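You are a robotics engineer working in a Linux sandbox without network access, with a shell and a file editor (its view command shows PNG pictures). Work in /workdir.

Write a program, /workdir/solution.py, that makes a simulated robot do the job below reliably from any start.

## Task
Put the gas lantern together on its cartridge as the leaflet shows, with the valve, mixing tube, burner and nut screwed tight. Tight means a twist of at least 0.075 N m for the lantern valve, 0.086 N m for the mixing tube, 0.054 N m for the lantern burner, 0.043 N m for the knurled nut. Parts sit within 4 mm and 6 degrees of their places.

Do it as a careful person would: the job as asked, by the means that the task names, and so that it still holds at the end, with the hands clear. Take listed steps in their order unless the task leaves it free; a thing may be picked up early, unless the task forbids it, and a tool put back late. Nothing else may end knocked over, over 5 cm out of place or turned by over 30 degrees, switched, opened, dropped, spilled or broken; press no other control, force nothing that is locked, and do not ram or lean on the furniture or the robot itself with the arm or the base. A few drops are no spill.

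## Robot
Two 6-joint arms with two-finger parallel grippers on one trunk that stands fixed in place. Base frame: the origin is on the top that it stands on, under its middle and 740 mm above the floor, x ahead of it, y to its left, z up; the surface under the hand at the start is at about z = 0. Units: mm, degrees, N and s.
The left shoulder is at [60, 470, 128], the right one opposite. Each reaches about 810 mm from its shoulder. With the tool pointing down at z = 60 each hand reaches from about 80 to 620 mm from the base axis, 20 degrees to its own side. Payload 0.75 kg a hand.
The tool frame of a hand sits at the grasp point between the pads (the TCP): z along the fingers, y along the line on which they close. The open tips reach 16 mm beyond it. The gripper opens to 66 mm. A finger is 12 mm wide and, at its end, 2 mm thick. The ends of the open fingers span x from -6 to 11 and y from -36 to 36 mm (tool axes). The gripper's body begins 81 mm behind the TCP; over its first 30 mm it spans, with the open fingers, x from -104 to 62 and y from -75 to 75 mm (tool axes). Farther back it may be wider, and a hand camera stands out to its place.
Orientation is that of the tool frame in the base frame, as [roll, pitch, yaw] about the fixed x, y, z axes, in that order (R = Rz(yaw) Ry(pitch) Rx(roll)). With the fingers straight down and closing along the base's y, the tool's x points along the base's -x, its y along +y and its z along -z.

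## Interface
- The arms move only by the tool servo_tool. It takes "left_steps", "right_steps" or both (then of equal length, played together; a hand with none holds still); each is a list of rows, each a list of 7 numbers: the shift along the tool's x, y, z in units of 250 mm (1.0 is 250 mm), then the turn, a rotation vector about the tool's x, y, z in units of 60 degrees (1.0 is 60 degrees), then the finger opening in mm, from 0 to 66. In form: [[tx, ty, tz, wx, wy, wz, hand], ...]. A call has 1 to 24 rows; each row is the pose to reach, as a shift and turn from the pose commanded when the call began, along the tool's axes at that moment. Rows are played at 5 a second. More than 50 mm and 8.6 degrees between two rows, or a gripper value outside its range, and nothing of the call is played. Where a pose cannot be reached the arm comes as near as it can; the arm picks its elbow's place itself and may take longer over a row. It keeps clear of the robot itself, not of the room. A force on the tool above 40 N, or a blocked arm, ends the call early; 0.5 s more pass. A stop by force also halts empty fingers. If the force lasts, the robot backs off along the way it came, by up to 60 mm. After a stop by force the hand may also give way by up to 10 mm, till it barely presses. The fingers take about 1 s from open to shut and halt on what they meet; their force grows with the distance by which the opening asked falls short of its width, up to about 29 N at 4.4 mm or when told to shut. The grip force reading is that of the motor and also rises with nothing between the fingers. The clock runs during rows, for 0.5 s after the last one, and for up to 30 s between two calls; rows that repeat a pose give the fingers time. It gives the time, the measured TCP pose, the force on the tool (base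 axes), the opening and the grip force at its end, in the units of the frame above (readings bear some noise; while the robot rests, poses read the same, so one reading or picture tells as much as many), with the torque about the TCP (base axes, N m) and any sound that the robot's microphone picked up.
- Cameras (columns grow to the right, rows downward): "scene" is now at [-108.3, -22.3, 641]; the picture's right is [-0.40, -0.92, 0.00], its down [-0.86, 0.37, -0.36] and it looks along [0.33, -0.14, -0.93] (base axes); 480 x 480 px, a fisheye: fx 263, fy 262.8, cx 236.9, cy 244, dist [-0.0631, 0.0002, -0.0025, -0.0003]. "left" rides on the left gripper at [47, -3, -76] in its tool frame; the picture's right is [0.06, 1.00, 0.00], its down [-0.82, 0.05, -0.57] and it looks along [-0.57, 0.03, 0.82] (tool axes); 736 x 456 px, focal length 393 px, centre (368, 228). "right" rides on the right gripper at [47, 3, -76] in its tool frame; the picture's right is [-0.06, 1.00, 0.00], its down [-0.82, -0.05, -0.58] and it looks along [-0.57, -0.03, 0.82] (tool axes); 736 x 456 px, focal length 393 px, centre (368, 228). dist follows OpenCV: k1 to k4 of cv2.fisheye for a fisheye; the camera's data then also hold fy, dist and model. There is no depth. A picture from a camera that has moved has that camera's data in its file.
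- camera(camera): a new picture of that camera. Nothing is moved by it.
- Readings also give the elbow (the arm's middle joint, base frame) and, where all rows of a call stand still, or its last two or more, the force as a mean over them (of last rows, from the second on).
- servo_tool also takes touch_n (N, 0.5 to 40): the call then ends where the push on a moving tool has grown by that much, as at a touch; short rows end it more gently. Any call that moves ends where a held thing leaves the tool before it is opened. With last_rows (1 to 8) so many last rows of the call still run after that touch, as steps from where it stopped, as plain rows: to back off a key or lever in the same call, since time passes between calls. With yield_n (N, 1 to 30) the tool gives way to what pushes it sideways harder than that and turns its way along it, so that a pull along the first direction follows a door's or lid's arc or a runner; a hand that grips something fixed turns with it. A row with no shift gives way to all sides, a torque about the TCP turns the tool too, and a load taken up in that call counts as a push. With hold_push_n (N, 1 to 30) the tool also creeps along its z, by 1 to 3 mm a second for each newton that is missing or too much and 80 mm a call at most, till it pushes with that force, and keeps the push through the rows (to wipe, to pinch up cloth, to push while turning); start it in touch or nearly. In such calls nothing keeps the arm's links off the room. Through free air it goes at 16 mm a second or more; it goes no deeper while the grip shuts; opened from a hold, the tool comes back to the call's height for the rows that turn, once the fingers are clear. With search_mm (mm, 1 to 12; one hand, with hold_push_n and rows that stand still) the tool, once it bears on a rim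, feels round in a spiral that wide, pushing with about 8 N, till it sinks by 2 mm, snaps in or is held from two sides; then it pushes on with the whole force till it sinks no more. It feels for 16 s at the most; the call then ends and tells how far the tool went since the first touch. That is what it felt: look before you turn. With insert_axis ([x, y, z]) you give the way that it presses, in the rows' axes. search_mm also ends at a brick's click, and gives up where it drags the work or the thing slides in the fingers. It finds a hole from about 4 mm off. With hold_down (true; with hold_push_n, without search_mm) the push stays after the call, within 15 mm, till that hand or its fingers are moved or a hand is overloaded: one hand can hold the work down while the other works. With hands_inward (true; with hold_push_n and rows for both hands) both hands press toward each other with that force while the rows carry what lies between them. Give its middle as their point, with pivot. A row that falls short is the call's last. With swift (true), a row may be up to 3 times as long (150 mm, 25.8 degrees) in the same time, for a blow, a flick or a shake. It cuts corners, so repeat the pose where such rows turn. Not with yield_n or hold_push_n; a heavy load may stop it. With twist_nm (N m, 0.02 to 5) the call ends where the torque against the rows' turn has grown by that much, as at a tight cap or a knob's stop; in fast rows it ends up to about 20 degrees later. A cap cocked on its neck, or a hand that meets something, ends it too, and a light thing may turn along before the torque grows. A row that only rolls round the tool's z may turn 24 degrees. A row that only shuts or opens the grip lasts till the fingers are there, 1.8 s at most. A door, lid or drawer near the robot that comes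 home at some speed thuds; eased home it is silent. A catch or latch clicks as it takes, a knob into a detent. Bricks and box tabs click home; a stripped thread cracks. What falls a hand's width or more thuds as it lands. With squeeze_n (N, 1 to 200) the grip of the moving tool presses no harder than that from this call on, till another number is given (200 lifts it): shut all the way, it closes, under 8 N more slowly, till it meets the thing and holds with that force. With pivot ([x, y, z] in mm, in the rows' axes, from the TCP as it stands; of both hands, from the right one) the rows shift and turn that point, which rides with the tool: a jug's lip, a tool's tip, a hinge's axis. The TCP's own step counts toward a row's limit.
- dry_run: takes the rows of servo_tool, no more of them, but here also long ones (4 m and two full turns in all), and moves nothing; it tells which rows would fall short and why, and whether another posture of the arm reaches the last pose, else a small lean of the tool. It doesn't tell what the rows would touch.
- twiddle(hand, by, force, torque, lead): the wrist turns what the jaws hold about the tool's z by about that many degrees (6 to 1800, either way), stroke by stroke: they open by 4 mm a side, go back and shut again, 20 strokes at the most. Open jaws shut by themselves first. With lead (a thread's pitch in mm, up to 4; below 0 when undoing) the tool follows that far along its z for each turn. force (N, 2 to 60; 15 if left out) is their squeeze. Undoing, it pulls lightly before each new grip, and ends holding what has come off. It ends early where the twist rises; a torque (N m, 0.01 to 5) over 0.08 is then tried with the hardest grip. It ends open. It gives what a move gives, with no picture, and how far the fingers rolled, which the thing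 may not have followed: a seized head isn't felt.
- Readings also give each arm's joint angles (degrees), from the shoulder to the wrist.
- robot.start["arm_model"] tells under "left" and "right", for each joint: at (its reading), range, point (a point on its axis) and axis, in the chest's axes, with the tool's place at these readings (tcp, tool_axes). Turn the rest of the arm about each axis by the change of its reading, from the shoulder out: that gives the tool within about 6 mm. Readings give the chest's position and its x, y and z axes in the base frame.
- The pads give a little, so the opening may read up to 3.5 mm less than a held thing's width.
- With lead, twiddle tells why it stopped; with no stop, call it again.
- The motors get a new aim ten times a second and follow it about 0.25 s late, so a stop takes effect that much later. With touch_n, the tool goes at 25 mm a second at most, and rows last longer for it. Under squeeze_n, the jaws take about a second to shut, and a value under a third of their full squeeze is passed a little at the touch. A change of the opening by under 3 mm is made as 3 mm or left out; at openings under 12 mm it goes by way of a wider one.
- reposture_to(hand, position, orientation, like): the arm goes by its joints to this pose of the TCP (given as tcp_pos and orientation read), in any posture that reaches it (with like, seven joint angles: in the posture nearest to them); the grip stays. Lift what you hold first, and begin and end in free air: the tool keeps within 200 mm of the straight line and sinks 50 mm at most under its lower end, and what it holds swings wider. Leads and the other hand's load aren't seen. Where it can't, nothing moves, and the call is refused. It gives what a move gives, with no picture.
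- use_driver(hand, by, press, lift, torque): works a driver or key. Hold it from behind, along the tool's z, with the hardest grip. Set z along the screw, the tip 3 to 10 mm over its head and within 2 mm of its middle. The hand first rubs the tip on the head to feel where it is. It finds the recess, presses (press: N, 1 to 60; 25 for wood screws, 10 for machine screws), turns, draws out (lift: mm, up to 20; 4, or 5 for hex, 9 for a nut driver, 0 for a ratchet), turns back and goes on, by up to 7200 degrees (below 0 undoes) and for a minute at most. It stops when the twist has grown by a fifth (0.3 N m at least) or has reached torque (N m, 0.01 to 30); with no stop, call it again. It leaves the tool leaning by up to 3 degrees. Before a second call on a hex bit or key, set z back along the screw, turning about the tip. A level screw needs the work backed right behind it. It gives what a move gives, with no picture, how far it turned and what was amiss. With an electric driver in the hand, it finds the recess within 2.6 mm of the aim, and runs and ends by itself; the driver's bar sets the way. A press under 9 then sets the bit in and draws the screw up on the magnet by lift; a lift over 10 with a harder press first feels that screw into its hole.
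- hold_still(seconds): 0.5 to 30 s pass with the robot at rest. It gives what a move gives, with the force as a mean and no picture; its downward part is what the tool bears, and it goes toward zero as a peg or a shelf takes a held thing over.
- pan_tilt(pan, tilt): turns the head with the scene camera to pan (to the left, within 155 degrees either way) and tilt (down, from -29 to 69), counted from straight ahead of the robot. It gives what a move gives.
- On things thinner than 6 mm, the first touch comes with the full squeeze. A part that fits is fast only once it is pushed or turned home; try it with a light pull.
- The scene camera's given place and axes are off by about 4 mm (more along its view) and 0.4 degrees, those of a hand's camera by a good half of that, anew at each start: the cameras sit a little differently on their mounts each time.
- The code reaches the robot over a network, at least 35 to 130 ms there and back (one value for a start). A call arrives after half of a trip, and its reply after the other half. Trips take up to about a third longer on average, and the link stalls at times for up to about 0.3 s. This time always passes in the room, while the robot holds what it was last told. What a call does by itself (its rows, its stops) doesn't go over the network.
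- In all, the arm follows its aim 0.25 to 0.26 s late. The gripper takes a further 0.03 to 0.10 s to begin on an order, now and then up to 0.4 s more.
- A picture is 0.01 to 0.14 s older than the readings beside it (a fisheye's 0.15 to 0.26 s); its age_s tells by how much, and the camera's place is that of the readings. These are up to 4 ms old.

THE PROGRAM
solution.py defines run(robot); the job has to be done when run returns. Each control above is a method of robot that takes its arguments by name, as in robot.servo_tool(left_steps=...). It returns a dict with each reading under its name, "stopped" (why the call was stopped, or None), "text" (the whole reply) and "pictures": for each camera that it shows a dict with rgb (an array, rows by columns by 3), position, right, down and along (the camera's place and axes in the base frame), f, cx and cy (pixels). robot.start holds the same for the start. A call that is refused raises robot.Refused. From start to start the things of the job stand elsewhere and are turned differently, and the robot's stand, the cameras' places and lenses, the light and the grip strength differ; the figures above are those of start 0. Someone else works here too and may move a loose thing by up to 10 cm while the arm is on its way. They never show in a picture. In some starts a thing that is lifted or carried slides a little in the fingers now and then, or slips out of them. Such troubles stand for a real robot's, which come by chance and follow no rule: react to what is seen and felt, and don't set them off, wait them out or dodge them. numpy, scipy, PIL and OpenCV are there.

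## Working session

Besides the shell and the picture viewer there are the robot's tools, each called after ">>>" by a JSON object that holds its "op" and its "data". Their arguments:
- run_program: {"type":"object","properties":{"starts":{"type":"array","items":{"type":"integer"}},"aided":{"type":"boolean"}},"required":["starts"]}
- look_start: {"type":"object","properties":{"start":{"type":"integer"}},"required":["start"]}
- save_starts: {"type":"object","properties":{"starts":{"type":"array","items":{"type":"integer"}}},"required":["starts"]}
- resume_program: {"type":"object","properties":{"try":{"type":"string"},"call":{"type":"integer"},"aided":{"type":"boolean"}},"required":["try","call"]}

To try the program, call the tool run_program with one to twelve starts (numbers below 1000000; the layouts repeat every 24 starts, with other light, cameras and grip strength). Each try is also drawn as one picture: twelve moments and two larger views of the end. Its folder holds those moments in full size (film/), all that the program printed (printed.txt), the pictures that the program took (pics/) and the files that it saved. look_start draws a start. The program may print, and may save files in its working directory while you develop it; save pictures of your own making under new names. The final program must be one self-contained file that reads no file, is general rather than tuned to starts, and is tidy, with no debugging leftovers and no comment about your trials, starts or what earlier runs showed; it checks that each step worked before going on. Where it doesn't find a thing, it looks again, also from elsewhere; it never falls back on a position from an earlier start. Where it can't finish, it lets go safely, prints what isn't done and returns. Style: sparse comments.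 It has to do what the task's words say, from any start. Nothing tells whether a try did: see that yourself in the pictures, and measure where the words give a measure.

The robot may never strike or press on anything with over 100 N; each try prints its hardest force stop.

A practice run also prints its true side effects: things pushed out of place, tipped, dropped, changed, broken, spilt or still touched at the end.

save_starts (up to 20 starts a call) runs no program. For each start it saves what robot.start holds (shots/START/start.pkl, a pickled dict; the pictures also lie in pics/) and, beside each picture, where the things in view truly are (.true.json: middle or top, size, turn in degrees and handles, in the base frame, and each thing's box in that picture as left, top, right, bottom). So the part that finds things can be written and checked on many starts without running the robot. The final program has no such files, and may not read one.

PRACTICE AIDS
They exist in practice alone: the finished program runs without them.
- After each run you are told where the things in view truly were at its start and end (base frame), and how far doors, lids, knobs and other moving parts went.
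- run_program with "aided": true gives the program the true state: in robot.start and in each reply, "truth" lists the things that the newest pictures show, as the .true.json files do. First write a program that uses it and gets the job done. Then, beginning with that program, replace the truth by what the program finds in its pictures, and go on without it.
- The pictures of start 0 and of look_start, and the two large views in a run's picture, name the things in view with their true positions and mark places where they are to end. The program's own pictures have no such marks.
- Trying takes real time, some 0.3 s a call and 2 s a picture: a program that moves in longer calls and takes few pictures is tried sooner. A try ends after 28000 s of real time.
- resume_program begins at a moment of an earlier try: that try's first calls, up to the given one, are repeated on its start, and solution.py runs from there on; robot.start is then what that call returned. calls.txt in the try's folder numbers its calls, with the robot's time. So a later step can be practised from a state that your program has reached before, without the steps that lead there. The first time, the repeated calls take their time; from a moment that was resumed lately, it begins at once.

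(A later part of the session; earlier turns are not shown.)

```bash
cd /workdir && cat src/d_cell.py
```

```text
# ---------------------------------------------------------------- the table

FAINT = ('guard', 'globe')
# What is added to a fit's score: faint edges score low, straight ones are met by chance.
ALLOWANCE = {'guard': .1, 'globe': .19, 'burner': .05, 'holder': -.12}
# Upright cylinders (radius, top) that enclose a part.
TIERS = {'cartridge': [(76, 10), (57, 62), (42, 78), (18, 86), (5, 95)], 'valve': [(36, 26), (16, 30), (8, 44)],
         'holder': [(31, 12), (7, 25)], 'tube': [(14, 28), (7, 55)], 'burner': [(12, 19), (7, 94)],
         'shield': [(33, 3), (11, 14)], 'hood': [(47, 5), (32, 9), (18, 25)]}
# How a part may rest, as the height of its foot, its tilt and its spin; the jet may lie on its holder.
STANDING = (0, 0, 0)
FALLEN = {'valve': [(16, 90, 0)], 'jet': [(5.6, 90, 30), (17.3, 90, 30)], 'tube': [(13.75, 90, 0), (19.8, 106.7, 0)],
          'burner': [(13.8, 96.7, 0)], 'mantle': [(14, 90, 0)], 'guard': [(37.9, 90, 0)], 'globe': [(29.9, 90, 0)],
          'nut': [(12.9, 90, 0)]}
TABLE_EDGE = -62


class Part(Frame):
    def __init__(self, est, name):
        super().__init__(est)
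        self.name, self.shape = name, SHAPES[name]
        self.found = self.done = False
        self.leads, self.last, self.misses, self.searches = [], None, 0, 0
        self.tried, self.turned, self.likeness = [], 0., 0.

    @property
    def foot(self):
        return self.T[:3, 3]

    @property
    def middle(self):
        return apply(self.T, self.shape.height / 2 * UP)

    @property
    def lying(self):
        return self.parent is None and self.T[2, 2] < .5

    @property
    def stance(self):
        """The frame in which it is taken: upright, or along its axis with x down."""
        axis = self.T[:3, 2]
        side = unit(np.cross(UP, axis))
        return pose(self.foot, np.c_[np.cross(side, axis), side, axis]) if self.lying else pose(self.foot)

    @property
    def hull(self):
        return np.vstack([CIRCLE * self.shape.radius + z * self.shape.height * UP for z in (0, .5, 1)] + [[0, 0, 0]])

    @property
    def cylinders(self):
        """Upright cylinders (x, y, radius, foot, top) that enclose it."""
        radius, height = self.shape.radius, self.shape.height
        tiers, (x, y, z) = TIERS.get(self.name, [(radius, height)]), self.foot
        if self.lying:
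            return [(*apply(self.T, k * height * UP)[:2], tiers[0][0], 0, radius + tiers[0][0]) for k in (.15, .5, .85)]
        return [(x, y, r, z, z + top) for r, top in tiers]

    @property
    def slack(self):
        """How far it may have moved unseen: on the table, on another part or in the fingers."""
        if self.parent is None:
            return np.diag(spread(2, .1, .05, 2))
        if isinstance(self.parent, Part):
            return np.diag(spread(1, 1.5, 1.2, 2))
        lever = np.eye(6)
        lever[:3, 3:] = -skew(self.local[:3, 3] - 14 * UP)
        slack = lever * np.r_[1.5, .3, 1.5, np.radians([.8, 2, .8])]
        # Glass shows too faintly for pictures to tell more than how far it slid down.
        return np.c_[.15 * slack, np.r_[1.5 * self.local[:3, 2], 0, 0, 0]] if self.name == 'globe' else slack

    def set_down(self, foot, yaw, posture, reach):
        height, tilt, spin = posture
        T = pose(foot * [1, 1, 0] + height * UP, rot(yaw * UP) @ rot([0, tilt * DEG, 0]) @ rot(spin * DEG * UP))
        self.put(None, T, spread(reach, .3, .5, 6) if tilt else spread(reach, .15, .1, 6 * (self.name == 'holder')))

    def shown_by(self, fit):
        """How surely a fit shows this part."""
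        return 0. if fit is None else fit.score - 1.2 / np.sqrt(fit.count) + ALLOWANCE.get(self.name, 0)

    def lose(self):
        if self.parent or self.last is None:
            self.last, self.searches = self.middle * [1, 1, 0], 0
        self.found, self.misses, self.leads = False, 0, [(1, self.last)]
        self.set_down(self.last, 0, STANDING, 0)


def seen_as(T, sigma):
    """The covariance, in a camera's axes, of deviations in the axes of T."""
    M = np.kron(np.eye(2), T[:3, :3]) * sigma
    return M @ M.T


def fit_noise(shape, T):
    """What a fitted pose may be off by through the shape's model."""
    sight, size = T[:3, 3] * max(.003, .06 / shape.radius), max(2 * shape.radius, shape.height)
    noise = np.diag(np.r_[[.08] * 3, [.12 / size] * 3] ** 2)
    noise[:3, :3] += np.outer(sight, sight)
    return noise


def off_mast(P):
    """The least distance of the points from the robot's mast and its foot."""
    x, y, z = P.T
    return min(np.hypot(x + .2 * (z - 80), y).min() - 24, np.linalg.norm(P - [10, 0, 35], axis=1).min() - 50)


def off_cylinders(P, cylinders):
    x, y, radius, foot, top = np.array([(0, 0, 42, 0, 25), *cylinders]).T[:, :, None]
    return np.max([np.hypot(P[:, 0] - x, P[:, 1] - y) - radius, P[:, 2] - top, foot - P[:, 2]], 0).min()


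class Cell:
    """The robot and what it knows of the table."""

    def __init__(self, robot):
        self.robot, self.est = robot, Filter()
        self.arms = [Arm(robot, self.est, side) for side in ('left', 'right')]
        self.parts = {name: Part(self.est, name) for name in SHAPES}
        self.cartridge = self.parts['cartridge']
        self.leaflet = self.first = None

    def stack(self):
        return [self.cartridge] + [part for part in self.parts.values() if part.parent is self.cartridge]

    # ---- looking

    def snap(self, arm):
        view = View(self.robot.camera(camera=arm.side)['pictures'][arm.side])
        doubt = np.trace(self.est.P[arm.slot, arm.slot])
        self.est.loosen(arm.tool.slot, np.r_[[150 * doubt] * 3, [doubt / 2] * 3])
        fingers = Fingers(arm.width)
        T, H = self.est.relative(arm.eye, arm.tool)
        if arm.held is None and arm.width > 15:
            fit = self.best_fit(view, fingers, [(T, H @ self.est.P @ H.T + np.diag(spread(.1, .1, .05, .05) ** 2))])
            if fit and fit.score > .45:
                self.est.absorb(arm.eye, arm.tool, fit, np.diag(spread(.2, .2, .15, .15) ** 2), 40)
        view.cover([apply(inv(arm.eye.local), outline) for outline in fingers.outlines])
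        view.maps, view.arm, arm.view = None, arm, view
        return view

    def best_fit(self, view, shape, guesses, others=()):
        """The best fit for any of the guesses, each a pose and its covariance."""
        tries = sorted(((score, start, T, cov) for T, cov in guesses
                        for score, start in scan(view, shape, T, cov, others)), key=lambda t: -t[0])
        fits = [Fit(view, shape, start, T, cov, others) for _, start, T, cov in tries[:5 + len(guesses) // 2]]
        return max((fit for fit in fits if fit.count >= 20), key=lambda fit: fit.merit, default=None)

    def in_front(self, view, part, T):
        """The known parts that may hide a part at T."""
        back, others = inv(view.arm.eye.T), []
        middle = apply(T, part.shape.height / 2 * UP)
        for other in self.parts.values():
            if other.found and other is not part:
                S = back @ other.T
                centre = apply(S, other.shape.height / 2 * UP)
                sizes = sum(np.hypot(p.shape.radius, p.shape.height / 2) / np.linalg.norm(c)
                            for p, c in ((part, middle), (other, centre)))
                if np.linalg.norm(unit(centre) - unit(middle)) < sizes * 1.2:
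                    others.append((other.shape, S))
        return others

    def in_sight(self, view, part, spot=None):
        """The share of a part's edges that the view would show."""
        T = inv(view.arm.eye.T) @ (part.T if spot is None else pose(spot))
        middle = apply(T, part.shape.height / 2 * UP)
        if middle[2] < 40 or np.abs(view.project(middle) / view.size - .5).max() > .75:
            return 0.
        whole = len(view.outline(part.shape, T, 6)[0])
        return view.outline(part.shape, T, 6, self.in_front(view, part, T))[3].sum() / max(whole, 1)

    def track(self, view, part, fixed=False):
        """Measures a part near where it is expected, which is beyond doubt if fixed; tells whether it was seen."""
        eye, mover, held = view.arm.eye, self.cartridge if part.done else part, part is view.arm.held
        T, H = self.est.relative(eye, part)
        noise, others = fit_noise(part.shape, T), self.in_front(view, part, T)
        cov, slack, scale = H @ self.est.P @ H.T + noise, H[:, mover.slot] @ mover.slack, 1
        fit = self.best_fit(view, part.shape, [(T, cov + slack @ slack.T)], others)
        sure = min(.45, part.likeness - .05) if held and part.name not in FAINT else .45
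        if part.shown_by(fit) < .55 and not (fixed or part.name == 'globe' and part.parent):
            swung = [inv(eye.local) @ pose(14 * UP, rot([0, a * DEG, 0])) @ pose(-14 * UP) @ part.local for a in (20, -20)]
            far = self.best_fit(view.halved(), part.shape, [(S, cov + 12 * slack @ slack.T) for S in [T] + swung * held],
                                others)
            far = far and self.best_fit(view, part.shape, [(far.T, cov + slack @ slack.T)], others)
            if part.shown_by(far) > sure + .02 and (fit is None or far.score > fit.score + .06):
                fit, scale = far, 3.5
        if part.shown_by(fit) < (.28 if part.done else .33):
            return False
        if not self.est.absorb(eye, part, fit, noise, 25):
            if fixed or part.shown_by(fit) < sure or part.done and fit.count < 60:
                return False
            self.est.loosen(mover.slot, scale * mover.slack)
            self.est.absorb(eye, part, fit, noise)
        part.misses = 0
        if held:
            part.likeness = max(part.shown_by(fit), .4)
        return True

    def discover(self, view, part, spots):
        """Looks for a part on the table near any of the spots; one that was lost may have fallen over."""
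        eye, half, lost = view.arm.eye, part.shape.height / 2, part.last is not None
        postures = [STANDING] + FALLEN.get(part.name, []) * lost

        def guess(spot, yaw, posture, reach):
            part.set_down(spot - half * np.sin(posture[1] * DEG) * toward(yaw), yaw, posture, reach)
            T, H = self.est.relative(eye, part)
            return T, H @ self.est.P @ H.T + fit_noise(part.shape, T)

        def place(fit):
            T = eye.T @ fit.T
            posture = min(postures, key=lambda p: abs(p[0] - T[2, 3]) + abs(p[1] - np.arccos(T[2, 2].clip(-1, 1)) / DEG))
            return apply(T, half * UP), bearing(T[:, 2 if posture[1] else 0]), posture

        ways = [(yaw, STANDING) for yaw in np.radians(range(0, 180, 20 if part.name == 'holder' else 180))]
        ways += product(np.radians(range(0, 360, 15)), postures[1:2])
        part.found = False
        fit = self.best_fit(view.greens() if part.name == 'globe' else view, part.shape,
                            [guess(spot, *way, 14) for spot, way in product(spots, ways)])
        if fit and (lost or part.name == 'globe'):
            spot, yaw, posture = place(fit)
            ways = product(yaw + np.radians([0, 6, -6, 180, 174, 186]), postures[1:]) if posture[1] else [(yaw, posture)]
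            fit = self.best_fit(view, part.shape, [guess(spot, *way, 3) for way in ways], self.in_front(view, part, fit.T))
        part.likeness = part.shown_by(fit)
        if part.likeness < max(.46 - .05 * (part.searches + lost), .37) or fit.share < .6 or fit.count < 25:
            return False
        guess(*place(fit), 28)
        rivals, spot = self.rivals(part.middle, part), part.middle * [1, 1, 0]
        if any(other.likeness > part.likeness for other in rivals) or self.screened(view, spot) or spot[0] < TABLE_EDGE:
            return False
        part.found = self.est.absorb(eye, part, fit, fit_noise(part.shape, fit.T), 40)
        for other in rivals:
            other.found = not part.found
        return part.found

    def screened(self, view, spot):
        """Tells whether the mast or the leaflet stands between the camera and a spot."""
        return self.room(np.linspace(spot + 10 * UP, view.arm.eye.T[:3, 3], 30), []) < 0

    def rivals(self, spot, part):
        """The other parts on the table that leave no room for this one at a spot."""
        radius = part.shape.radius - (7 if part.last is None else 15)
        return [other for other in self.parts.values() if other.found and other.parent is None and other is not part
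                and {part.name, other.name} != {'jet', 'holder'}
                and np.linalg.norm((other.middle - spot)[:2]) < other.shape.radius + radius]

    def overview(self, parts):
        """Ranks the places where the scene camera may show each of the parts."""
        view = View(self.robot.camera(camera='scene')['pictures']['scene'])
        back, self.first = inv(view.given), self.first or view
        table = np.median(view.tint(apply(back, np.mgrid[0:400:15, -400:400:15, :1].reshape(3, -1).T)), 0)
        if self.leaflet is None:
            self.leaflet = find_leaflet(view, table)
        tiles = [np.array([x, y, 0.]) for x in range(-25, 480, 70) for y in range(-490, 491, 70)]
        screens = self.obstacles(*(part for part in self.parts.values() if part not in self.stack() or not self.cartridge.found))
        news = [(strength, spot) for strength, spot in novelties(view, self.first, table)
                if off_cylinders(np.linspace(spot + 10 * UP, view.given[:3, 3], 80), screens) > 6]
        for part in parts:
            leads = []
            for tile, yaw in product(tiles, range(0, 90, 30 if part.name == 'holder' else 90)):
                T = back @ pose(tile, rot(yaw * DEG * UP))
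                leads += [(score - .15 * off_colour(view, part.name, S, table), (view.given @ S)[:3, 3] * [1, 1, 0])
                          for score, S in scan(view, part.shape, T, seen_as(back, np.array([17, 16, 0, 0, 0, 0])))]
            if part.last is not None:
                leads = [(score + (.1 if np.linalg.norm(spot - part.last) < 125 else -.15), spot) for score, spot in leads]
                leads += [(.35 + strength - np.linalg.norm(spot - part.last) / 1200, spot) for strength, spot in news]
                fair = sorted(score for score, _ in leads)[-8]
                leads += [(fair, part.last + 56 * spot) for spot in [0 * UP, *CIRCLE[::2], *1.75 * CIRCLE[1::2]]]
            part.leads = []
            for score, spot in sorted(leads, key=lambda lead: -lead[0]):
                if (spot[0] > TABLE_EDGE and self.room(spot[None] + 12 * UP, []) > 3
                        and all(np.linalg.norm(spot - other) > 28 for _, other in part.leads)):
                    part.leads.append((score, spot))

    def survey(self, parts):
        """Looks at the best leads with the hands till the parts are found."""
        for _ in range(7 + len(parts)):
            for part in parts:
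                part.leads = [(score, spot) for score, spot in part.leads
                              if all(other.likeness < .5 for other in self.rivals(spot, part))]
            missing = sorted((part for part in parts if part.leads and not part.found), key=lambda p: -p.leads[0][0])
            if not missing:
                break
            part, tried = missing[0], missing[0].leads[0]
            height, spins = part.shape.height, np.roll([0, 40, -40, 80, -80], -part.searches)
            for arm in sorted(self.arms, key=lambda arm: np.linalg.norm(tried[1] - arm.shoulder)):
                if not arm.held and self.face(arm, tried[1] + height / 2 * UP, 215 + height / 3, spins):
                    view = self.snap(arm)
                    self.refresh(view)
                    for other in missing:
                        self.check_leads(view, other)
                    break
            part.leads = [lead for lead in part.leads if lead is not tried]

    def check_leads(self, view, part):
        back = inv(view.arm.eye.T)
        near = [lead for lead in part.leads[:40] if np.linalg.norm(apply(back, lead[1])) < 360
                and self.in_sight(view, part, lead[1]) > (.8 if part.last is None else .55)][:5]
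        if near and not self.discover(view, part, [spot for _, spot in near]):
            part.leads = [(score - .1 * any(spot is s for _, s in near), spot) for score, spot in part.leads]
            part.leads.sort(key=lambda lead: -lead[0])

    def refresh(self, view, but=None):
        """Measures the known parts on the table that the view shows well; notes those that are gone."""
        for part in self.parts.values():
            if part.found and part.parent is None and part is not but:
                distance, share = np.linalg.norm(part.foot - view.arm.eye.T[:3, 3]), self.in_sight(view, part)
                if distance < 380 and share > .6 and not self.screened(view, part.foot) and not self.track(view, part):
                    part.misses += distance < 330 and share > .8
                    if part.misses > 1:
                        log('GONE', part.name)  #D
                        part.lose()

    def calibrate(self, arm):
        """Looks at the cartridge from several sides to learn the arm's errors."""
        part, seen = self.cartridge, 0
        for spin, lean, opening in ((0, 0, 66), (65, 0, 50), (-65, 0, 40), (0, 22, 60), (30, 10, 66), (-30, 10, 66)):
            if seen == 4 or not (part.found or part.leads):
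                break
            spot = part.foot if part.found else part.leads[0][1]
            if not self.face(arm, spot + 60 * UP, 250, [spin], [lean, lean + 15], opening):
                continue
            view = self.snap(arm)
            if (part.found and self.track(view, part)) or self.discover(view, part, [spot]):
                seen += 1
            elif len(part.leads) > 1 and spin < 0:
                part.leads.pop(0)
        if seen < 3:
            raise Trouble('the cartridge was not found')
        arm.calibrated = True

    # ---- moving

    def obstacles(self, *ignored):
        """Upright cylinders around everything that stands about."""
        rows = [(*arm.shoulder[:2], radius, 0, top) for arm in self.arms for radius, top in ((100, 45), (60, 165))]
        for part in self.parts.values():
            if part in ignored or any(part is arm.held for arm in self.arms):
                continue
            if part.found:
                rows += part.cylinders
            elif part.leads:
                rows.append((*part.leads[0][1][:2], part.shape.radius + 12, 0, part.shape.height))
        return rows

    def room(self, P, obstacles):
        """The least distance of the points from the obstacles, the mast and the leaflet."""
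        least = min(off_cylinders(P, obstacles), off_mast(P))
        if self.leaflet is not None:
            x, y, z = apply(inv(self.leaflet), P).T
            least = min(least, np.max([np.abs(x) - 218, .45 * z - .89 * y - 8, y - 200, z - 272], 0).min())
        return least

    def elbow_room(self, arm, q, hull, obstacles):
        """The room of the forearm, and that by which the robot, going by its readings, keeps the hand off the mast."""
        T, P, _ = arm.chain(q)
        limbs = np.vstack([np.linspace(P[2], P[4], 10), np.linspace(P[4], apply(T, -150 * UP), 3)])
        return min(self.room(limbs, obstacles) - 40, off_mast(apply(T, hull)))

    def clearance(self, arm, q, hull, obstacles):
        P = apply(arm.at(q), hull)
        return min(self.room(P, obstacles), P[:, 2].min(), self.elbow_room(arm, q, hull, obstacles))

    def hull(self, arm, opening=None):
        """Points that outline a hand with its load, in the tool frame."""
        if arm.held is None:
            return arm.body(opening)
        return np.vstack([arm.body(arm.width), apply(arm.held.local, arm.held.hull)])

    def travel(self, arm, T, opening=None):
        for other in self.arms:
            if other is not arm:
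                self.park(other)
        self.go(arm, T, opening)

    def go(self, arm, T, opening=None):
        """Takes the hand to T through free air, by the way that leaves most room."""
        goal = arm.solve(T)
        if goal is None:
            raise Trouble('out of reach')
        hull, obstacles = self.hull(arm, max(arm.opening, opening or 0)), self.obstacles()

        def stations(q):
            S = arm.at(q)
            inward, level = -toward(arm.radial(S[:3, 3])), max(arm.at(arm.q)[2, 3], T[2, 3]) + 20 - S[2, 3]
            shifts = [up * UP + back * inward for up, back in
                      ((50, 0), (110, 0), (level, 0), (0, 110), (50, 130), (180, 0), (110, 200))] + [-90 * S[:3, 2]]
            vias = [arm.solve(pose(shift) @ S, q) for shift in shifts]
            return [[]] + [[via] for via in vias if via is not None]

        def length(path):
            return sum(np.abs(b - a)[:5].max() for a, b in zip(path, path[1:]))

        ends, best = [(self.clearance(arm, q, hull, obstacles), q) for q in (arm.q, goal)], (-np.inf, None)
        for path in sorted(([arm.q] + a + b + [goal] for a, b in product(stations(arm.q), stations(goal))), key=length):
            way = np.vstack([np.linspace(a, b, int(np.abs(b - a).max() / (3 * DEG)) + 2)[1:] for a, b in zip(path, path[1:])])
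            spare = np.inf
            for q in way:
                wanted = min(35, *(room + 60 * np.abs(q - end)[:5].max() for room, end in ends))
                spare = min(spare, self.clearance(arm, q, hull, obstacles) - wanted)
                if spare < best[0]:
                    break
            if spare > best[0]:
                best = (spare, path)
            if spare > -3:
                break
        path = best[1]
        ease = goal + (path[-2] - goal) * min(.5, 1.2 * DEG / np.abs(path[-2] - goal).max(initial=1e-6))
        arm.parked = False
        log('   travel spare %.0f via %d' % (best[0], len(path) - 2))  #D
        arm.follow([via for via in path[1:-1] for _ in range(2)] + [ease, goal], opening)

    def park(self, arm):
        if not arm.parked:
            self.go(arm, pose(arm.shoulder * [1, 1, 0] + [190, 0, 250], hand_axes(0)))
            arm.parked = True

    def face(self, arm, point, distance, spins, leans=(0, 15, 30), opening=66):
        """Takes the camera to where it shows a point between the fingers; tells whether there is such a place."""
        hull, obstacles = self.hull(arm, opening), self.obstacles()
        for extra, lean, spin in product((0, 45, 90), leans, spins):
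            R = hand_axes(arm.radial(point) + spin * DEG, lean * DEG)
            T = pose(point - R @ (arm.eye.local[:3, 3] + (distance + extra) * np.array([-.42, 0, .91])), R)
            q = arm.solve(T)
            if q is not None and self.clearance(arm, q, hull, obstacles) > 22 and apply(T, hull)[:, 2].min() > 110:
                self.travel(arm, T, opening)
                return True
        return False
```

```bash
cd /workdir && sed -n 1,270p src/e_job.py
```

```text
# ---------------------------------------------------------------- the job

class Hold:
    """The finger tips take a part at the height tips, side from its axis, and then read width.

    They pass its top shy short of its axis, where it is narrower.
    """

    def __init__(self, tips, width, opening, side=0., shy=0., squeeze=200, leans=(0, 15, 30, 45)):
        self.tips, self.width, self.opening, self.side, self.shy = tips, width, opening, side, shy
        self.squeeze, self.leans = squeeze, np.radians(leans)

    def tool(self, stance, heading, lean):
        R, corner = hand_axes(heading, lean), 7.5 if lean >= 0 else -1.7
        x, depth = corner * abs(np.sin(lean)), np.clip(abs(lean) / DEG - 55, 0, 24) / 8
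        return stance @ pose((self.tips + (corner - x) * np.sin(lean)) * UP + R @ [-x, self.side, depth - 16], R)


class Step:
    """Where a part goes.

    It is centred on the part onto. Its foot has to find its way in at the heights gates, comes to lie at rest and
    ends at home, down a thread of 1 mm pitch if twist (N m) is to make it tight.
    """

    def __init__(self, onto, gates, rest, home=None, twist=0.):
        self.onto, self.gates, self.rest, self.home, self.twist = onto, gates, rest, home or rest, twist
        self.turns = self.rest - self.home


LEAFLET = {
    'valve': Step('cartridge', [95], 89.2, 86, .075),
    'jet': Step('valve', [129.5], 120.5),
    'seat': Step('valve', [141.5, 129.5], 116.3),
    'tube': Step('valve', [141.5, 129.5], 122.4, 119.2, .086),
    'burner': Step('tube', [174], 168.4, 165.2, .054),
    'mantle': Step('burner', [259], 184),
    'guard': Step('seat', [130.5, 124.5], 118.7),
    'globe': Step('seat', [190.5, 124.8], 118.7),
    'shield': Step('burner', [259], 218.8),
    'hood': Step('burner', [259], 224.2),
    'nut': Step('burner', [259], 256, 249.3, .043),
}
UPRIGHT = {
    'valve': Hold(32.5, 14.9, 30), 'jet': Hold(10, 11.2, 26), 'seat': Hold(9.5, 1.5, 16, side=40.9),
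    'tube': Hold(9, 26.6, 42), 'burner': Hold(6, 23, 40), 'mantle': Hold(10, 27.3, 42, squeeze=4),
    'guard': Hold(61, 3, 16, side=36.2, leans=(45, 55, 65)),
    'globe': Hold(77, 58.5, 66, shy=24, squeeze=20, leans=(15, 30, 45, 55, 65)),
    'shield': Hold(5.5, 20.7, 38), 'hood': Hold(15, 35, 52), 'nut': Hold(5, 25, 40),
}
STEEP = (58, 72, -58, -70)
LYING = {
    'valve': Hold(33, 14.9, 28, leans=STEEP), 'jet': Hold(10.5, 11.7, 22, leans=STEEP),
    'tube': Hold(32, 13.2, 28, leans=STEEP), 'burner': Hold(4, 23, 38, leans=STEEP),
    'mantle': Hold(9, 27.3, 42, squeeze=4, leans=STEEP), 'guard': Hold(61, 3, 16, side=36.2, leans=(50, 58, -58)),
    'globe': Hold(80, 58.5, 66, squeeze=20, leans=STEEP), 'nut': Hold(2, 25, 38, leans=STEEP),
}
FEELERS = [0 * UP, 0 * UP, *1.7 * CIRCLE[[0, 6, 2, 8, 4, 10]], *3.2 * CIRCLE[[1, 7, 3, 9, 5, 11]]]


def hold_of(part):
    return (LYING if part.lying else UPRIGHT)[part.name]


def headroom(part, T):
    """How far above the tool pose T open fingers are clear of a part."""
    return max(apply(part.T, part.hull)[:, 2].max() - apply(T, 16 * UP)[2] + 8, 20)


class Job(Cell):
    def __init__(self, robot):
        super().__init__(robot)
        self.jet, self.holder = self.parts['jet'], self.parts['holder']
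        self.refound = False
        self.stow_jet()

    def stow_jet(self):
        self.jet.put(self.holder, pose(4 * UP), spread(.1, .2, .3))

    def top(self):
        return max(part.foot[2] + part.shape.height for part in self.stack())

    def axis(self, part, z):
        """The point at the height z on the axis that a part is to be centred on."""
        base = self.parts[LEAFLET[part.name].onto]
        return apply(base.T, (z - base.foot[2]) * UP)

    def over_lantern(self, part):
        return np.linalg.norm((part.foot - self.cartridge.foot)[:2]) < 22

    # ---- planning

    def best_heading(self, arm, part, stance, lean, lift, near, headings=None):
        """The best rating and heading with which the arm can hold a part at stance, and lift above it."""
        hold, radial, best = hold_of(part), arm.radial(stance[:3, 3]), (-np.inf, None)
        hull, obstacles, everything = arm.body(hold.opening), self.obstacles(part, *near), self.obstacles(part)
        hand, bend = hull[:, 2] < -30, (30 if part.lying else 16) * DEG
        for heading in radial + np.arange(-165, 166, 15) * DEG if headings is None else headings:
            T = hold.tool(stance, heading, lean)
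            P, high = apply(T, hull), lift or headroom(part, T)
            room = min(P[hand, 2].min(), *(self.room(P + z * UP, obstacles) for z in (0, high / 2, high)))
            rating = -3 * abs(wrap(heading_of(T) - radial)) - 6 * abs(lean)
            if room < -4 * part.lying or P[:, 2].min() < -1 or min(room, 22) + rating <= best[0]:
                continue
            ends = [arm.solve(raised(T, z)) for z in (0, high)]
            if off_cylinders(P[hand], everything) < 3 or any(q is None for q in ends):
                continue
            spare = min(self.elbow_room(arm, q, hull, everything) for q in ends)
            strain = max(6 * abs(q[3]) + 20 * max(40 * DEG - q[2], 0) + 50 * max(bend - abs(q[4]), 0) for q in ends)
            # The robot keeps the hand's body away from the arm's own foot.
            strain += max(178 - np.linalg.norm((apply(T, -100 * UP) - arm.shoulder)[:2]), 0)
            if spare > 0:
                best = max(best, (min(room, spare, 22) + rating - strain - 15 * (ends[0][4] * ends[1][4] < 0), heading))
        return best

    def plan(self, part, onward=True):
        """The arm that is to take a part, its lean, and its headings at the part and onward at the lantern; or None."""
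        step, best = LEAFLET[part.name], (-np.inf, None)
        on_holder = part is self.jet and part.middle[2] > 11
        near = self.stack() if part.parent is self.cartridge else [self.holder] if on_holder else []
        for arm, lean in product(self.arms, hold_of(part).leans if onward else np.radians([90, -90, 115, -115, 65, -65])):
            headings, there = None, (0, None)
            if part.lying:
                headings = np.pi * (lean < 0) + np.radians([0] if part is self.jet else [0, 14, -14])
            elif part is self.jet:
                headings = bearing(part.T[:, 0]) + np.arange(6) * np.pi / 3
            if onward:
                there = self.best_heading(arm, part, pose(self.axis(part, step.home)), lean,
                                          self.top() - step.home + 16, self.stack())
            if there[0] + 22 > best[0]:
                here = self.best_heading(arm, part, part.stance, lean, None, near, headings)
                rating = here[0] + there[0] - 3 * part.tried.count((arm, lean)) ** 2
                rating -= 8 * (lean > 0) if part.lying else 6 * (step.twist * lean > 0)
                if rating > best[0]:
                    best = (rating, (arm, lean, here[1], there[1]))
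        if best[1]: log('plan', part.name, '%.1f' % best[0], best[1][0].side, np.degrees(best[1][1:3 + onward]), 'lying' * int(part.lying))  #D
        return best[1]

    def holding(self, arm, foot, heading):
        """The tool pose that has the held part upright at foot."""
        local = arm.held.local
        up = local[:3, 2]
        side = unit(np.array([0, 1., 0]) - up[1] * up)
        R = rot(heading * UP) @ np.array([np.cross(side, up), side, up])
        return pose(foot - R @ local[:3, 3], R)

    def marks(self, view):
        """The firm parts of the lantern that a view shows best, each with its share in sight."""
        shares = [(self.in_sight(view, part), part) for part in self.stack()
                  if part is self.cartridge or part.done and part.name not in FAINT]
        return sorted((pair for pair in shares if pair[0] > .15), key=lambda pair: -pair[0])[:3]

    def vantage(self, arm, T, heading):
        """A pose beside T from which the camera shows the lantern past the load."""
        now, goal, best = arm.q, arm.solve(T), (-np.inf, T)
        hull, obstacles = self.hull(arm), self.obstacles()
        nods = (0, 25) if T[2, 0] < -.75 else (0,)
        for nod, distance, turn in product(nods, (25, 70, 130, 200), (0, 40, -40, 80, -80)):
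            distance += arm.held.shape.radius
            S = pose(nod * UP - distance * toward(heading + turn * DEG)) @ T @ pose(R=rot([0, nod * DEG, 0]))
            q = arm.solve(S)
            if q is None or q[4] * goal[4] < 0 or abs(q[3] - goal[3]) > 1:
                continue
            if self.clearance(arm, q, hull, obstacles) > 10:
                arm.q = q
                rating = min(sum(share for share, _ in self.marks(arm.view)), 1.3) - distance / 250 - nod / 80
                arm.q = now
                best = max(best, (rating, S), key=lambda pair: pair[0])
        log('   vantage %.2f' % best[0], best[1][:3, 3] - T[:3, 3])  #D
        return best[1]

    # ---- taking

    def watch(self, arm, part):
        """Measures a part and the lantern in a new picture; tells for each whether it was seen."""
        view, held, lantern = self.snap(arm), False, False
        if part is arm.held:
            caged = part.name == 'globe' and part.foot[2] < LEAFLET['globe'].gates[0]
            self.est.loosen(part.slot, .2 * part.slack * (not caged))
            held = caged or self.track(view, part)
        for _, mark in self.marks(view):
            lantern |= self.track(view, mark, lantern)
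        return held if part is arm.held else self.track(view, part), lantern

    def straddle(self, arm, part, heading, lean):
        """Brings the open fingers down around a part."""
        hold, sought = hold_of(part), self.holder if part.parent is self.holder else part
        high = headroom(part, hold.tool(part.stance, heading, lean))
        above = raised(hold.tool(part.stance, heading, lean), high) @ pose(-40 * UP)
        self.travel(arm, arm.within_reach(above), hold.opening)
        for offset in (high * UP - hold.shy * toward(heading), 5 * UP):
            view = self.snap(arm)
            if not self.track(view, sought):
                self.withdraw(arm, 50)
                self.doubt(arm, sought)
                raise Trouble('it is not where it was')
            if offset[2] == high:
                self.refresh(view, sought)
            arm.glide(arm.within_reach(pose(offset) @ hold.tool(part.stance, heading, lean)), 8)

    def doubt(self, arm, part):
        """Has a part that was missed looked for again."""
        if part.parent is self.cartridge:
            self.inspect(arm, part)
        else:
            part.lose()

    def close_on(self, arm, part, heading, lean):
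        hold = arm.hold = hold_of(part)
        T = hold.tool(part.stance, heading, lean)
        for tolerance in (3.5, 3.5, 3.5, 4.5, 4.5, np.inf):
            arm.poise(T, 14 * UP)
            arm.sink(arm.above(T))
            arm.ease()
            if abs(arm.above(T)) < tolerance:
                arm.grip(0, 7, squeeze_n=hold.squeeze)
                if abs(arm.above(T)) < tolerance + 1:
                    break
                log('   regrip', arm.above(T))  #D
                arm.grip(hold.opening)
        log('   closed', gap(arm.at(arm.q), T)[:3], 'width', arm.width)  #D
        if abs(arm.width - hold.width) > 2.5:
            arm.grip(hold.opening)
            self.withdraw(arm, headroom(part, T) + 20)
            self.doubt(arm, part)
            raise Trouble('the fingers did not get hold of it')
        on_corners = part is self.jet and arm.width > 12
        held = inv(arm.tool.T) @ part.stance @ pose(R=rot((heading + on_corners * 30 * DEG) * UP))
        held[1, 3] = -hold.side
        part.put(arm.tool, held, .6 * spread(1, 1, 1, 1))
        self.est.loosen(part.slot, .7 * part.slack)
        part.found, arm.held, arm.grasp = True, part, arm.width

    def take(self, part):
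        """Picks a part up; gives the arm that holds it."""
        plan = self.plan(part)
        if part.lying and (plan is None or part.tried.count(plan[:2]) > 1):
            plan = self.plan(part, onward=False) or plan
        if not plan:
            raise Trouble('no arm can take it to the lantern')
        arm, lean, heading, arm.heading = plan
        part.tried.append((arm, lean))
        self.straddle(arm, part, heading, lean)
        self.close_on(arm, part, heading, lean)
        if self.over_lantern(part):
            self.lift_off(arm)
        else:
            arm.taken = arm.at(arm.q)
            arm.glide(raised(arm.taken, 13))
            arm.glide(arm.within_reach(raised(arm.taken, 13) @ pose(-25 * UP)))
        self.track(self.snap(arm), part)
        log('held', part.local[:3, 3], np.degrees(np.arcsin(part.local[:2, 2])), 'width', arm.width, tru(part.name))  #D
        checkpoint(self, part.name + '_held')  #D
        if arm.heading is None:
            self.lay_out(arm)
            raise Trouble('it had fallen awkwardly and was laid down elsewhere')
        return arm

    def withdraw(self, arm, distance):
        arm.glide(arm.within_reach(arm.at(arm.q) @ pose(-distance * UP)))

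    def lift_off(self, arm):
        """Raises a load above the lantern."""
        arm.glide(arm.within_reach(raised(arm.at(arm.q), max(self.top() + 12 - arm.held.foot[2], 1))))

    def put_back(self, arm):
        """Sets a load down where it was taken."""
        part = arm.held
```

```bash
cd /workdir && sed -n 271,530p src/e_job.py; cat src/z_debug.py dev/x6.py lg.sh
```

```text
        self.travel(arm, arm.within_reach(raised(arm.taken, 20) @ pose(-25 * UP)))
        arm.glide(raised(arm.taken, 20))
        arm.glide(raised(arm.taken, 5), 4)
        arm.poise(arm.taken, 14 * UP, tries=2)
        arm.sink(arm.above(arm.taken), 1)
        self.leave(arm)
        part.lose()

    def lay_out(self, arm):
        """Lays a load down in the open, its top toward the arm."""
        obstacles, was = self.obstacles(), arm.taken @ arm.held.local
        spots = [arm.shoulder * [1, 1, 0] + reach * toward(a * DEG) for reach in (360, 320, 400) for a in range(-90, 91, 10)]
        spot = max((spot for spot in spots if 50 < spot[0] < 380 and abs(spot[1]) < 380), key=lambda spot: self.room(
            np.array([spot + 10 * UP, spot + 50 * UP - 90 * toward(arm.radial(spot))]), obstacles))
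        turn = arm.radial(spot) + 210 * DEG - bearing(was[:, 2])
        arm.taken = pose(spot, rot(turn * UP)) @ pose(apply(was, arm.held.shape.height / 2 * UP) * [-1, -1, 0]) @ arm.taken
        self.put_back(arm)

    # ---- placing

    def lower(self, arm, part):
        """Brings the held part down the lantern's axis till it rests."""
        step, shift = LEAFLET[part.name], FEELERS[0]

        def aim(z):
            return self.holding(arm, self.axis(part, z) + shift, arm.heading)

        self.travel(arm, self.vantage(arm, arm.within_reach(aim(self.top() + 14)), arm.heading))
        held, lantern = self.watch(arm, part)
        show(self, arm, 'vantage %s %s' % (held, lantern))  #D
        if not (held or part.name in FAINT):
            raise Trouble('it is not seen in the hand')
        if not (lantern or self.refound):
            self.cartridge.lose()
            self.refound = True
            raise Trouble('the lantern is not where it was')
        self.lift_off(arm)
        arm.glide(arm.within_reach(aim(self.top() + 11)))
        for gate in step.gates:
            through = max(gate - 4.5, (gate + step.rest) / 2)
            if part.foot[2] > gate + 16:
                arm.glide(aim(gate + 6), 6)
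            for shift in FEELERS:
                self.watch(arm, part)
                arm.poise(aim(gate), part.local[:3, 3])
                arm.sink(part.foot[2] - max(gate - 7.5, step.rest), 1)
                show(self, arm, 'gate')  #D
                if abs(arm.width - arm.grasp) > 2:
                    raise Trouble('it was wrenched in the fingers')
                if part.foot[2] < through:
                    break
                arm.glide(aim(gate + 5))
            else:
                raise Trouble('it does not go on')
        if not (self.watch(arm, part)[0] or part.name in FAINT) or part.foot[2] > through + 1:
            raise Trouble('it slid in the fingers')
        if part.foot[2] > step.rest + 12:
            shift = FEELERS[0]
            arm.glide(aim(step.rest + 6), 6)
            arm.poise(aim(step.rest), part.local[:3, 3], tries=1)
        arm.sink(max(part.foot[2] - step.rest, 0), 2.5)
        part.turned, self.refound = 0., False
        show(self, arm, 'rests')  #D

    def release(self, arm, z=None):
        """Opens the fingers on the part, which then counts to the lantern, at the height z if that is known."""
        part = arm.held
        T, arm.held = inv(self.cartridge.T) @ part.T, None
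        foot = (z or T[2, 3]) * UP if np.hypot(*T[:2, 3]) < 22 else T[:3, 3]
        part.put(self.cartridge, pose(foot, rot(bearing(T[:, 0]) * UP)), spread(1.2 if part.name in FAINT else .3, 1.5, .6))
        self.est.loosen(self.cartridge.slot, spread(.7))
        arm.ease()
        arm.grip(arm.hold.opening)

    def leave(self, arm):
        clear = min(arm.held.shape.height - arm.hold.tips, 50) + 22
        self.release(arm)
        self.withdraw(arm, clear)

    def stroke(self, arm, part):
        """Turns the held part on; tells whether it got 'tight', 'slips' at the thread's end, or is still 'free'."""
        step = LEAFLET[part.name]
        pace = (9 if part.turned < step.turns - 1.4 else 4) * DEG
        arm.sink(0, 6)
        while arm.rolled < 147 * DEG and arm.roll(150 * DEG - arm.rolled, pace, twist_nm=.06):
            # Pressing keeps the cartridge from turning along.
            arm.sink(0, 14)
            firm, twists = arm.roll(13 * DEG, DEG, twist_nm=max(1.25 * step.twist, .06)), []
            arm.sink(0, 14)
            for _ in range(3):
                arm.roll(1.2 * DEG)
                twists.append(arm.twist())
            show(self, arm, 'twists %s %s lag %.2f' % (firm, np.array(twists) * 1e3, (arm.aim - arm.q)[5] / DEG))  #D
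            if firm and max(twists) > step.twist + .025:
                return 'tight'
            if np.mean(twists) > .065:
                return 'slips'
            arm.ease()
            arm.sink(0, 6)
        show(self, arm, 'stroke lag %.2f' % ((arm.aim - arm.q)[5] / DEG))  #D
        return 'free'

    def screw(self, arm, part):
        """Turns a part that rests on its thread clockwise till it is tight; gives the arm that did it."""
        step, results = LEAFLET[part.name], []
        if arm.held and not (np.abs(part.local[:2, 2]).max() < 1.5 * DEG and abs(part.local[0, 3]) < 2):
            self.leave(arm)
        if not arm.held:
            _, heading, arm = max(((*self.best_heading(arm, part, part.stance, 0, 6, self.stack()), arm)
                                   for arm in self.arms), key=lambda choice: choice[0])
            if heading is None:
                raise Trouble('no arm can turn it')
            self.straddle(arm, part, heading, 0)
            self.close_on(arm, part, heading, 0)
        while True:
            begin, z = arm.rolled, part.foot[2]
            try:
                results.append(self.stroke(arm, part))
            finally:
                turns = (arm.rolled - begin) / (2 * np.pi)
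                part.turned += turns
                self.release(arm, max(z - turns, step.home))
            # A stop before the thread's end has to be met again with a new grip.
            needed = 1 if part.turned > step.turns - .8 else 2
            tight = results[-needed:] == ['tight'] * needed or results.count('slips') == 3
            log('   turned %.2f of %.1f' % (part.turned, step.turns), results[-1])  #D
            if tight or len(results) > step.turns + 6:
                break
            arm.roll(-168 * DEG - arm.rolled)
            self.watch(arm, part)
            log('   now at', part.local[:3, 3], tru(part.name), tru('cartridge'))  #D
            self.close_on(arm, part, heading_of(arm.at(arm.q)), 0)
        self.withdraw(arm, min(part.shape.height - arm.hold.tips, 50) + 22)
        if not tight:
            raise Trouble('it does not get tight')
        return arm

    def sits(self, part, top):
        """Tells whether a part is known to be on the lantern's axis, between its home and the height top."""
        T = part.local
        return (part.parent is self.cartridge and LEAFLET[part.name].home - 2.6 < T[2, 3] < top + 2.6
                and np.hypot(*T[:2, 3]) < 3.2 and T[2, 2] > np.cos(4 * DEG))

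    def inspect(self, arm, part):
        """Looks at a part on the lantern, from other sides too if need be; tells whether it is home."""
        step, seen = LEAFLET[part.name], False
        for spins in (None, (0, 25, -25), (45, 25), (-45, -25)):
            distance = 165 + self.top() - part.middle[2] + part.shape.radius / 2
            if spins is None or self.face(arm, part.middle, distance, spins, (15, 30, 45, 60)):
                if self.watch(arm, part)[0]:
                    seen = True
                    log('inspect', part.local[:3, 3] - step.home * UP, np.degrees(part.local[:2, 2]), tru(part.name), tru('cartridge'))  #D
                    if self.sits(part, step.home):
                        return True
        if not seen:
            part.lose()
        return False

    # ---- the whole

    def search(self, needed):
        """Looks for all parts that are not known, if one of them is needed now or has hardly been looked for."""
        missing = [part for part in self.parts.values() if not part.found and part.parent is None
                   and not (part is self.holder and self.jet.done)]
        if not any(part in needed or part.searches < 2 for part in missing):
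            return
        for arm in self.arms:
            self.park(arm)
        self.overview(missing)
        for arm in self.arms:
            if not arm.calibrated:
                self.calibrate(arm)
        self.survey([part for part in missing if part.name != 'globe'])
        self.survey([part for part in missing if part.name == 'globe'])
        for part in missing:
            part.searches += 1
        if self.jet in missing and not self.jet.found and self.jet.searches > 1:
            # It may have dropped back into its holder.
            self.stow_jet()
        state(self)  #D

    def mount(self, part):
        step = LEAFLET[part.name]
        self.search([self.cartridge, part, part.parent])
        if not self.cartridge.found:
            raise Trouble('the cartridge was not found')
        if not (self.holder if part.parent is self.holder else part).found:
            raise Trouble('it was not found')
        arm = next((arm for arm in self.arms if arm.held), None)
        if self.sits(part, step.rest):
            arm = part.tried[-1][0]
        else:
            arm = arm or self.take(part)
            self.lower(arm, part)
            if not step.twist:
                self.leave(arm)
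        if step.twist:
            arm = self.screw(arm, part)
        if not self.inspect(arm, part):
            raise Trouble('it does not sit right')
        part.done = True

    def recover(self, afresh):
        """Frees the hands after a step has failed; a load that is still held is put back if afresh."""
        for arm in self.arms:
            part = arm.held
            if part is None:
                continue
            over = self.over_lantern(part)
            if arm.width > max(arm.grasp - 5, arm.grasp / 2):
                arm.grasp = arm.width
                if over:
                    self.lift_off(arm)
                if afresh or arm.heading is None:
                    self.put_back(arm)
                continue
            self.leave(arm)
            if over:
                part.put(self.cartridge, pose(LEAFLET[part.name].rest * UP), spread(.5, 1.5, .6))
                self.inspect(arm, part)
            else:
                part.lose()

    def assemble(self, part):
        """Mounts a part, trying again after each trouble."""
        for attempt in range(10):
            try:
                if attempt:
                    self.recover(attempt % 3 == 0 and part is not self.jet)
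                self.mount(part)
                checkpoint(self, part.name)  #D
                return
            except Trouble as trouble:
                print('%s: %s' % (part.name, trouble))
                trouble_seen(self, part.name, trouble)  #D

    def finish(self):
        """Lets go of what is still held and takes the hands away."""
        for _ in range(3):
            try:
                self.recover(True)
                for arm in self.arms:
                    self.park(arm)
                return
            except Trouble as trouble:
                print('clearing up: %s' % trouble)

    def work(self):
        for name in LEAFLET:
            if not self.parts[name].done:
                self.assemble(self.parts[name])
            if not self.parts[name].done:
                break
        self.finish()
        left = [name for name in LEAFLET if not self.parts[name].done]
        print('Not done: ' + ', '.join(left) if left else 'The lantern is put together.')


# ================================================================ debug only
import pickle, time, os
np.set_printoptions(suppress=True, precision=2, linewidth=220)
NAMES={'cartridge':'gas cartridge','valve':'lantern valve','holder':'jet holder','seat':'globe seat','tube':'mixing tube','burner':'lantern burner','mantle':'mesh mantle','guard':'wire guard','globe':'glass globe','shield':'heat shield','hood':'lantern hood','nut':'knurled nut','jet':'gas jet'}
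LOGF=open('log.txt','w')
def log(*a):
    print('[%d]'%Spy.n,*a,file=LOGF,flush=True)
class Spy:
    n=0; pic=0; truth={}
    def __init__(s,r): s.r=r; s.start=r.start; s.Refused=r.Refused; s.take(r.start)
    def take(s,out):
        for t in out.get('truth') or []: Spy.truth[t['name']]=dict(t,call=Spy.n)
    def __getattr__(s,k):
        f=getattr(s.r,k)
        def call(**kw):
            out=f(**kw); Spy.n+=1; s.take(out)
            if k=='camera': Spy.pic+=1
            else:
                extra=[l for l in out['text'].split('\n') if l and (l.split(':')[0] not in out or 'reach' in l or 'sound' in l.split(':')[0])]
                if extra or out.get('stopped'): log('   REPLY',k,(out.get('stopped') or '')[:90],[e[:200] for e in extra])
            return out
        return call
def tru(name):
    t=Spy.truth.get(NAMES[name]); return t and 'T(%s z%s y%s t%s @%s)'%(t['centre'][:2],t['foot_top_z'],t['yaw'],t['tilt'],t['call'])
_snap=Cell.snap; _best=Cell.best_fit; _absorb=Filter.absorb
CUR={}
def flush():
    if CUR: cv2.imwrite('v%03d.jpg'%CUR['n'],CUR['im'][...,::-1],[cv2.IMWRITE_JPEG_QUALITY,75]); CUR.clear()
def snap(self,arm):
    flush(); return _snap(self,arm)
def best_fit(self,view,shape,guesses,others=(),**kw):
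    t0=time.process_time(); fit=_best(self,view,shape,guesses,others,**kw); name=next((n for n,s in SHAPES.items() if s is shape),'fingers')
    if view.size[0]<400: return fit
    if not CUR: CUR.update(n=Spy.n,im=cv2.resize(np.clip(view.rgb*1.3,0,255).astype(np.uint8),None,fx=2,fy=2,interpolation=cv2.INTER_CUBIC))
    if fit:
        X,u,_,seen=view.outline(shape,fit.T,4,others)
        for x in (u[seen]+.5)*2-.5: cv2.circle(CUR['im'],(int(x[0]*8),int(x[1]*8)),7,(255,0,255) if fit.score>.4 else (0,255,255),-1,cv2.LINE_AA,3)
        fit.tag='%s score %.2f n %d share %.2f d %.0f (%.1fs)'%(name,fit.score,fit.count,fit.share,np.linalg.norm(fit.T[:3,3]),time.process_time()-t0)
        if name!='fingers': log('   fit',fit.tag)
    else: log('   fit',name,'none')
    return fit
def absorb(self,eye,frame,fit,noise,gate=np.inf):
    T=self.relative(eye,frame)[0]; ok=_absorb(self,eye,frame,fit,noise,gate); d=gap(self.relative(eye,frame)[0],T); R=eye.T[:3,:3]
    if hasattr(frame,'name') or not ok: log('      ->',getattr(frame,'name',fit.tag),ok,'surprise %.1f'%self.surprise,'moved',R@d[:3],R@d[3:]/DEG)
    return ok
Cell.snap=snap; Cell.best_fit=best_fit; Filter.absorb=absorb
def state(c):
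    if not hasattr(c,'told'):
        c.told=1
        for a in c.arms:
            k=np.r_[1,1,1,[1/DEG]*3]
            log(a.side,'off',c.est.x[a.slot]/DEG,'base',c.est.x[a.base.slot]*k,'eye',c.est.x[a.eye.slot]*k)
    out=[]
    for p in c.parts.values():
        t=Spy.truth.get(NAMES[p.name])
        if p.parent is None and not p.found: out.append(p.name+' MISSING '+str(tru(p.name)))
        elif p.parent is None and t and np.linalg.norm(p.middle[:2]-t['centre'][:2])>16: out.append('%s WRONG %s %s'%(p.name,p.middle[:2],tru(p.name)))
        elif p.lying: out.append('%s LYING %s'%(p.name,p.middle[:2]))
    log('STATE',*out)
def checkpoint(c,tag):
    r=c.robot; c.robot=None
    views=[a.view for a in c.arms]; first=c.first; c.first=first and first.picture
    for a in c.arms: a.view=None; a.robot=None; a.reply={k:v for k,v in a.reply.items() if k!='pictures'}
    class P(pickle.Pickler):
        def persistent_id(s,o):
            if isinstance(o,type) and o.__name__ in ('Cell','Job','Arm','Part','Frame','Filter','Hold'): return 'c:'+o.__name__
            for n,sh in SHAPES.items():
                if o is sh: return 's:'+n
    with open('cp_%s.pkl'%tag,'wb') as f: P(f).dump((Spy.n,c))
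    log('CHECKPOINT',tag); c.robot=r; c.first=first
    for a,v in zip(c.arms,views): a.robot=r; a.view=v
def restore(data,robot):
    import io,base64,zlib
    class U(pickle.Unpickler):
        def persistent_load(s,k): return globals()[k[2:]] if k[0]=='c' else SHAPES[k[2:]]
    Spy.n,c=U(io.BytesIO(zlib.decompress(base64.b64decode(data)))).load(); c.robot=robot
    for a in c.arms: a.robot=robot
    if getattr(c,'first',None): c.first=View(c.first)
    return c
def show(c,arm,tag=''):
    r=arm.reply; s=arm.side
    f=(arm.held.foot if arm.held else arm.at(arm.q)[:3,3])-c.cartridge.foot
    log(tag,'foot',f,'lag1 %.1f'%((arm.aim-arm.q)[1]/DEG),'q6 %.1f'%(arm.q[5]/DEG),'Mz',r[s+'_wrist_torque'][2],'w',arm.width,*(['in',arm.held.local[:3,3],np.degrees(np.arcsin(arm.held.local[:2,2])),tru(arm.held.name)] if arm.held and 'vantage' in tag else []))
def trouble_seen(c,name,trouble):
    import traceback
    log('TROUBLE',name,trouble,'<',' '.join(f.name for f in traceback.extract_tb(trouble.__traceback__)),'w',[a.width for a in c.arms])
    if Spy.truth:
        c.robot.camera(camera='scene'); log('   truth',tru(name),tru('cartridge'))
def run(robot):
    robot=Spy(robot)
    try:
        c=restore(CP,robot) if 'CP' in globals() else Job(robot)
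        for a in c.arms:
            if a.held and a.view is None:
                a.view=View(robot.start['pictures'][a.side]); a.view.arm=a; a.view.cover([apply(inv(a.eye.local), o) for o in Fingers(a.width).outlines])
        if 'patch' in globals(): patch(c)
        c.work()
        robot.camera(camera='scene')
        log('END',[n for n in LEAFLET if not c.parts[n].done],'cpu',time.process_time())
    finally: flush()
#!/bin/bash
# lg.sh run_start [from-pattern] [exclude] [width]
d=/workdir/runs/${1/_/_start}
sed -n "/${2:-.}/,\$p" $d/log.txt | sed 's/  */ /g; s/\[ /[/g; s/\.0,/,/g; s/\.0\]/]/g; s/; the commanded pose.*//' | grep -v -E -- "${3:-fit|->|poise|travel| off |CHECK|STATE$|now at}" | cut -c1-${4:-190}
```

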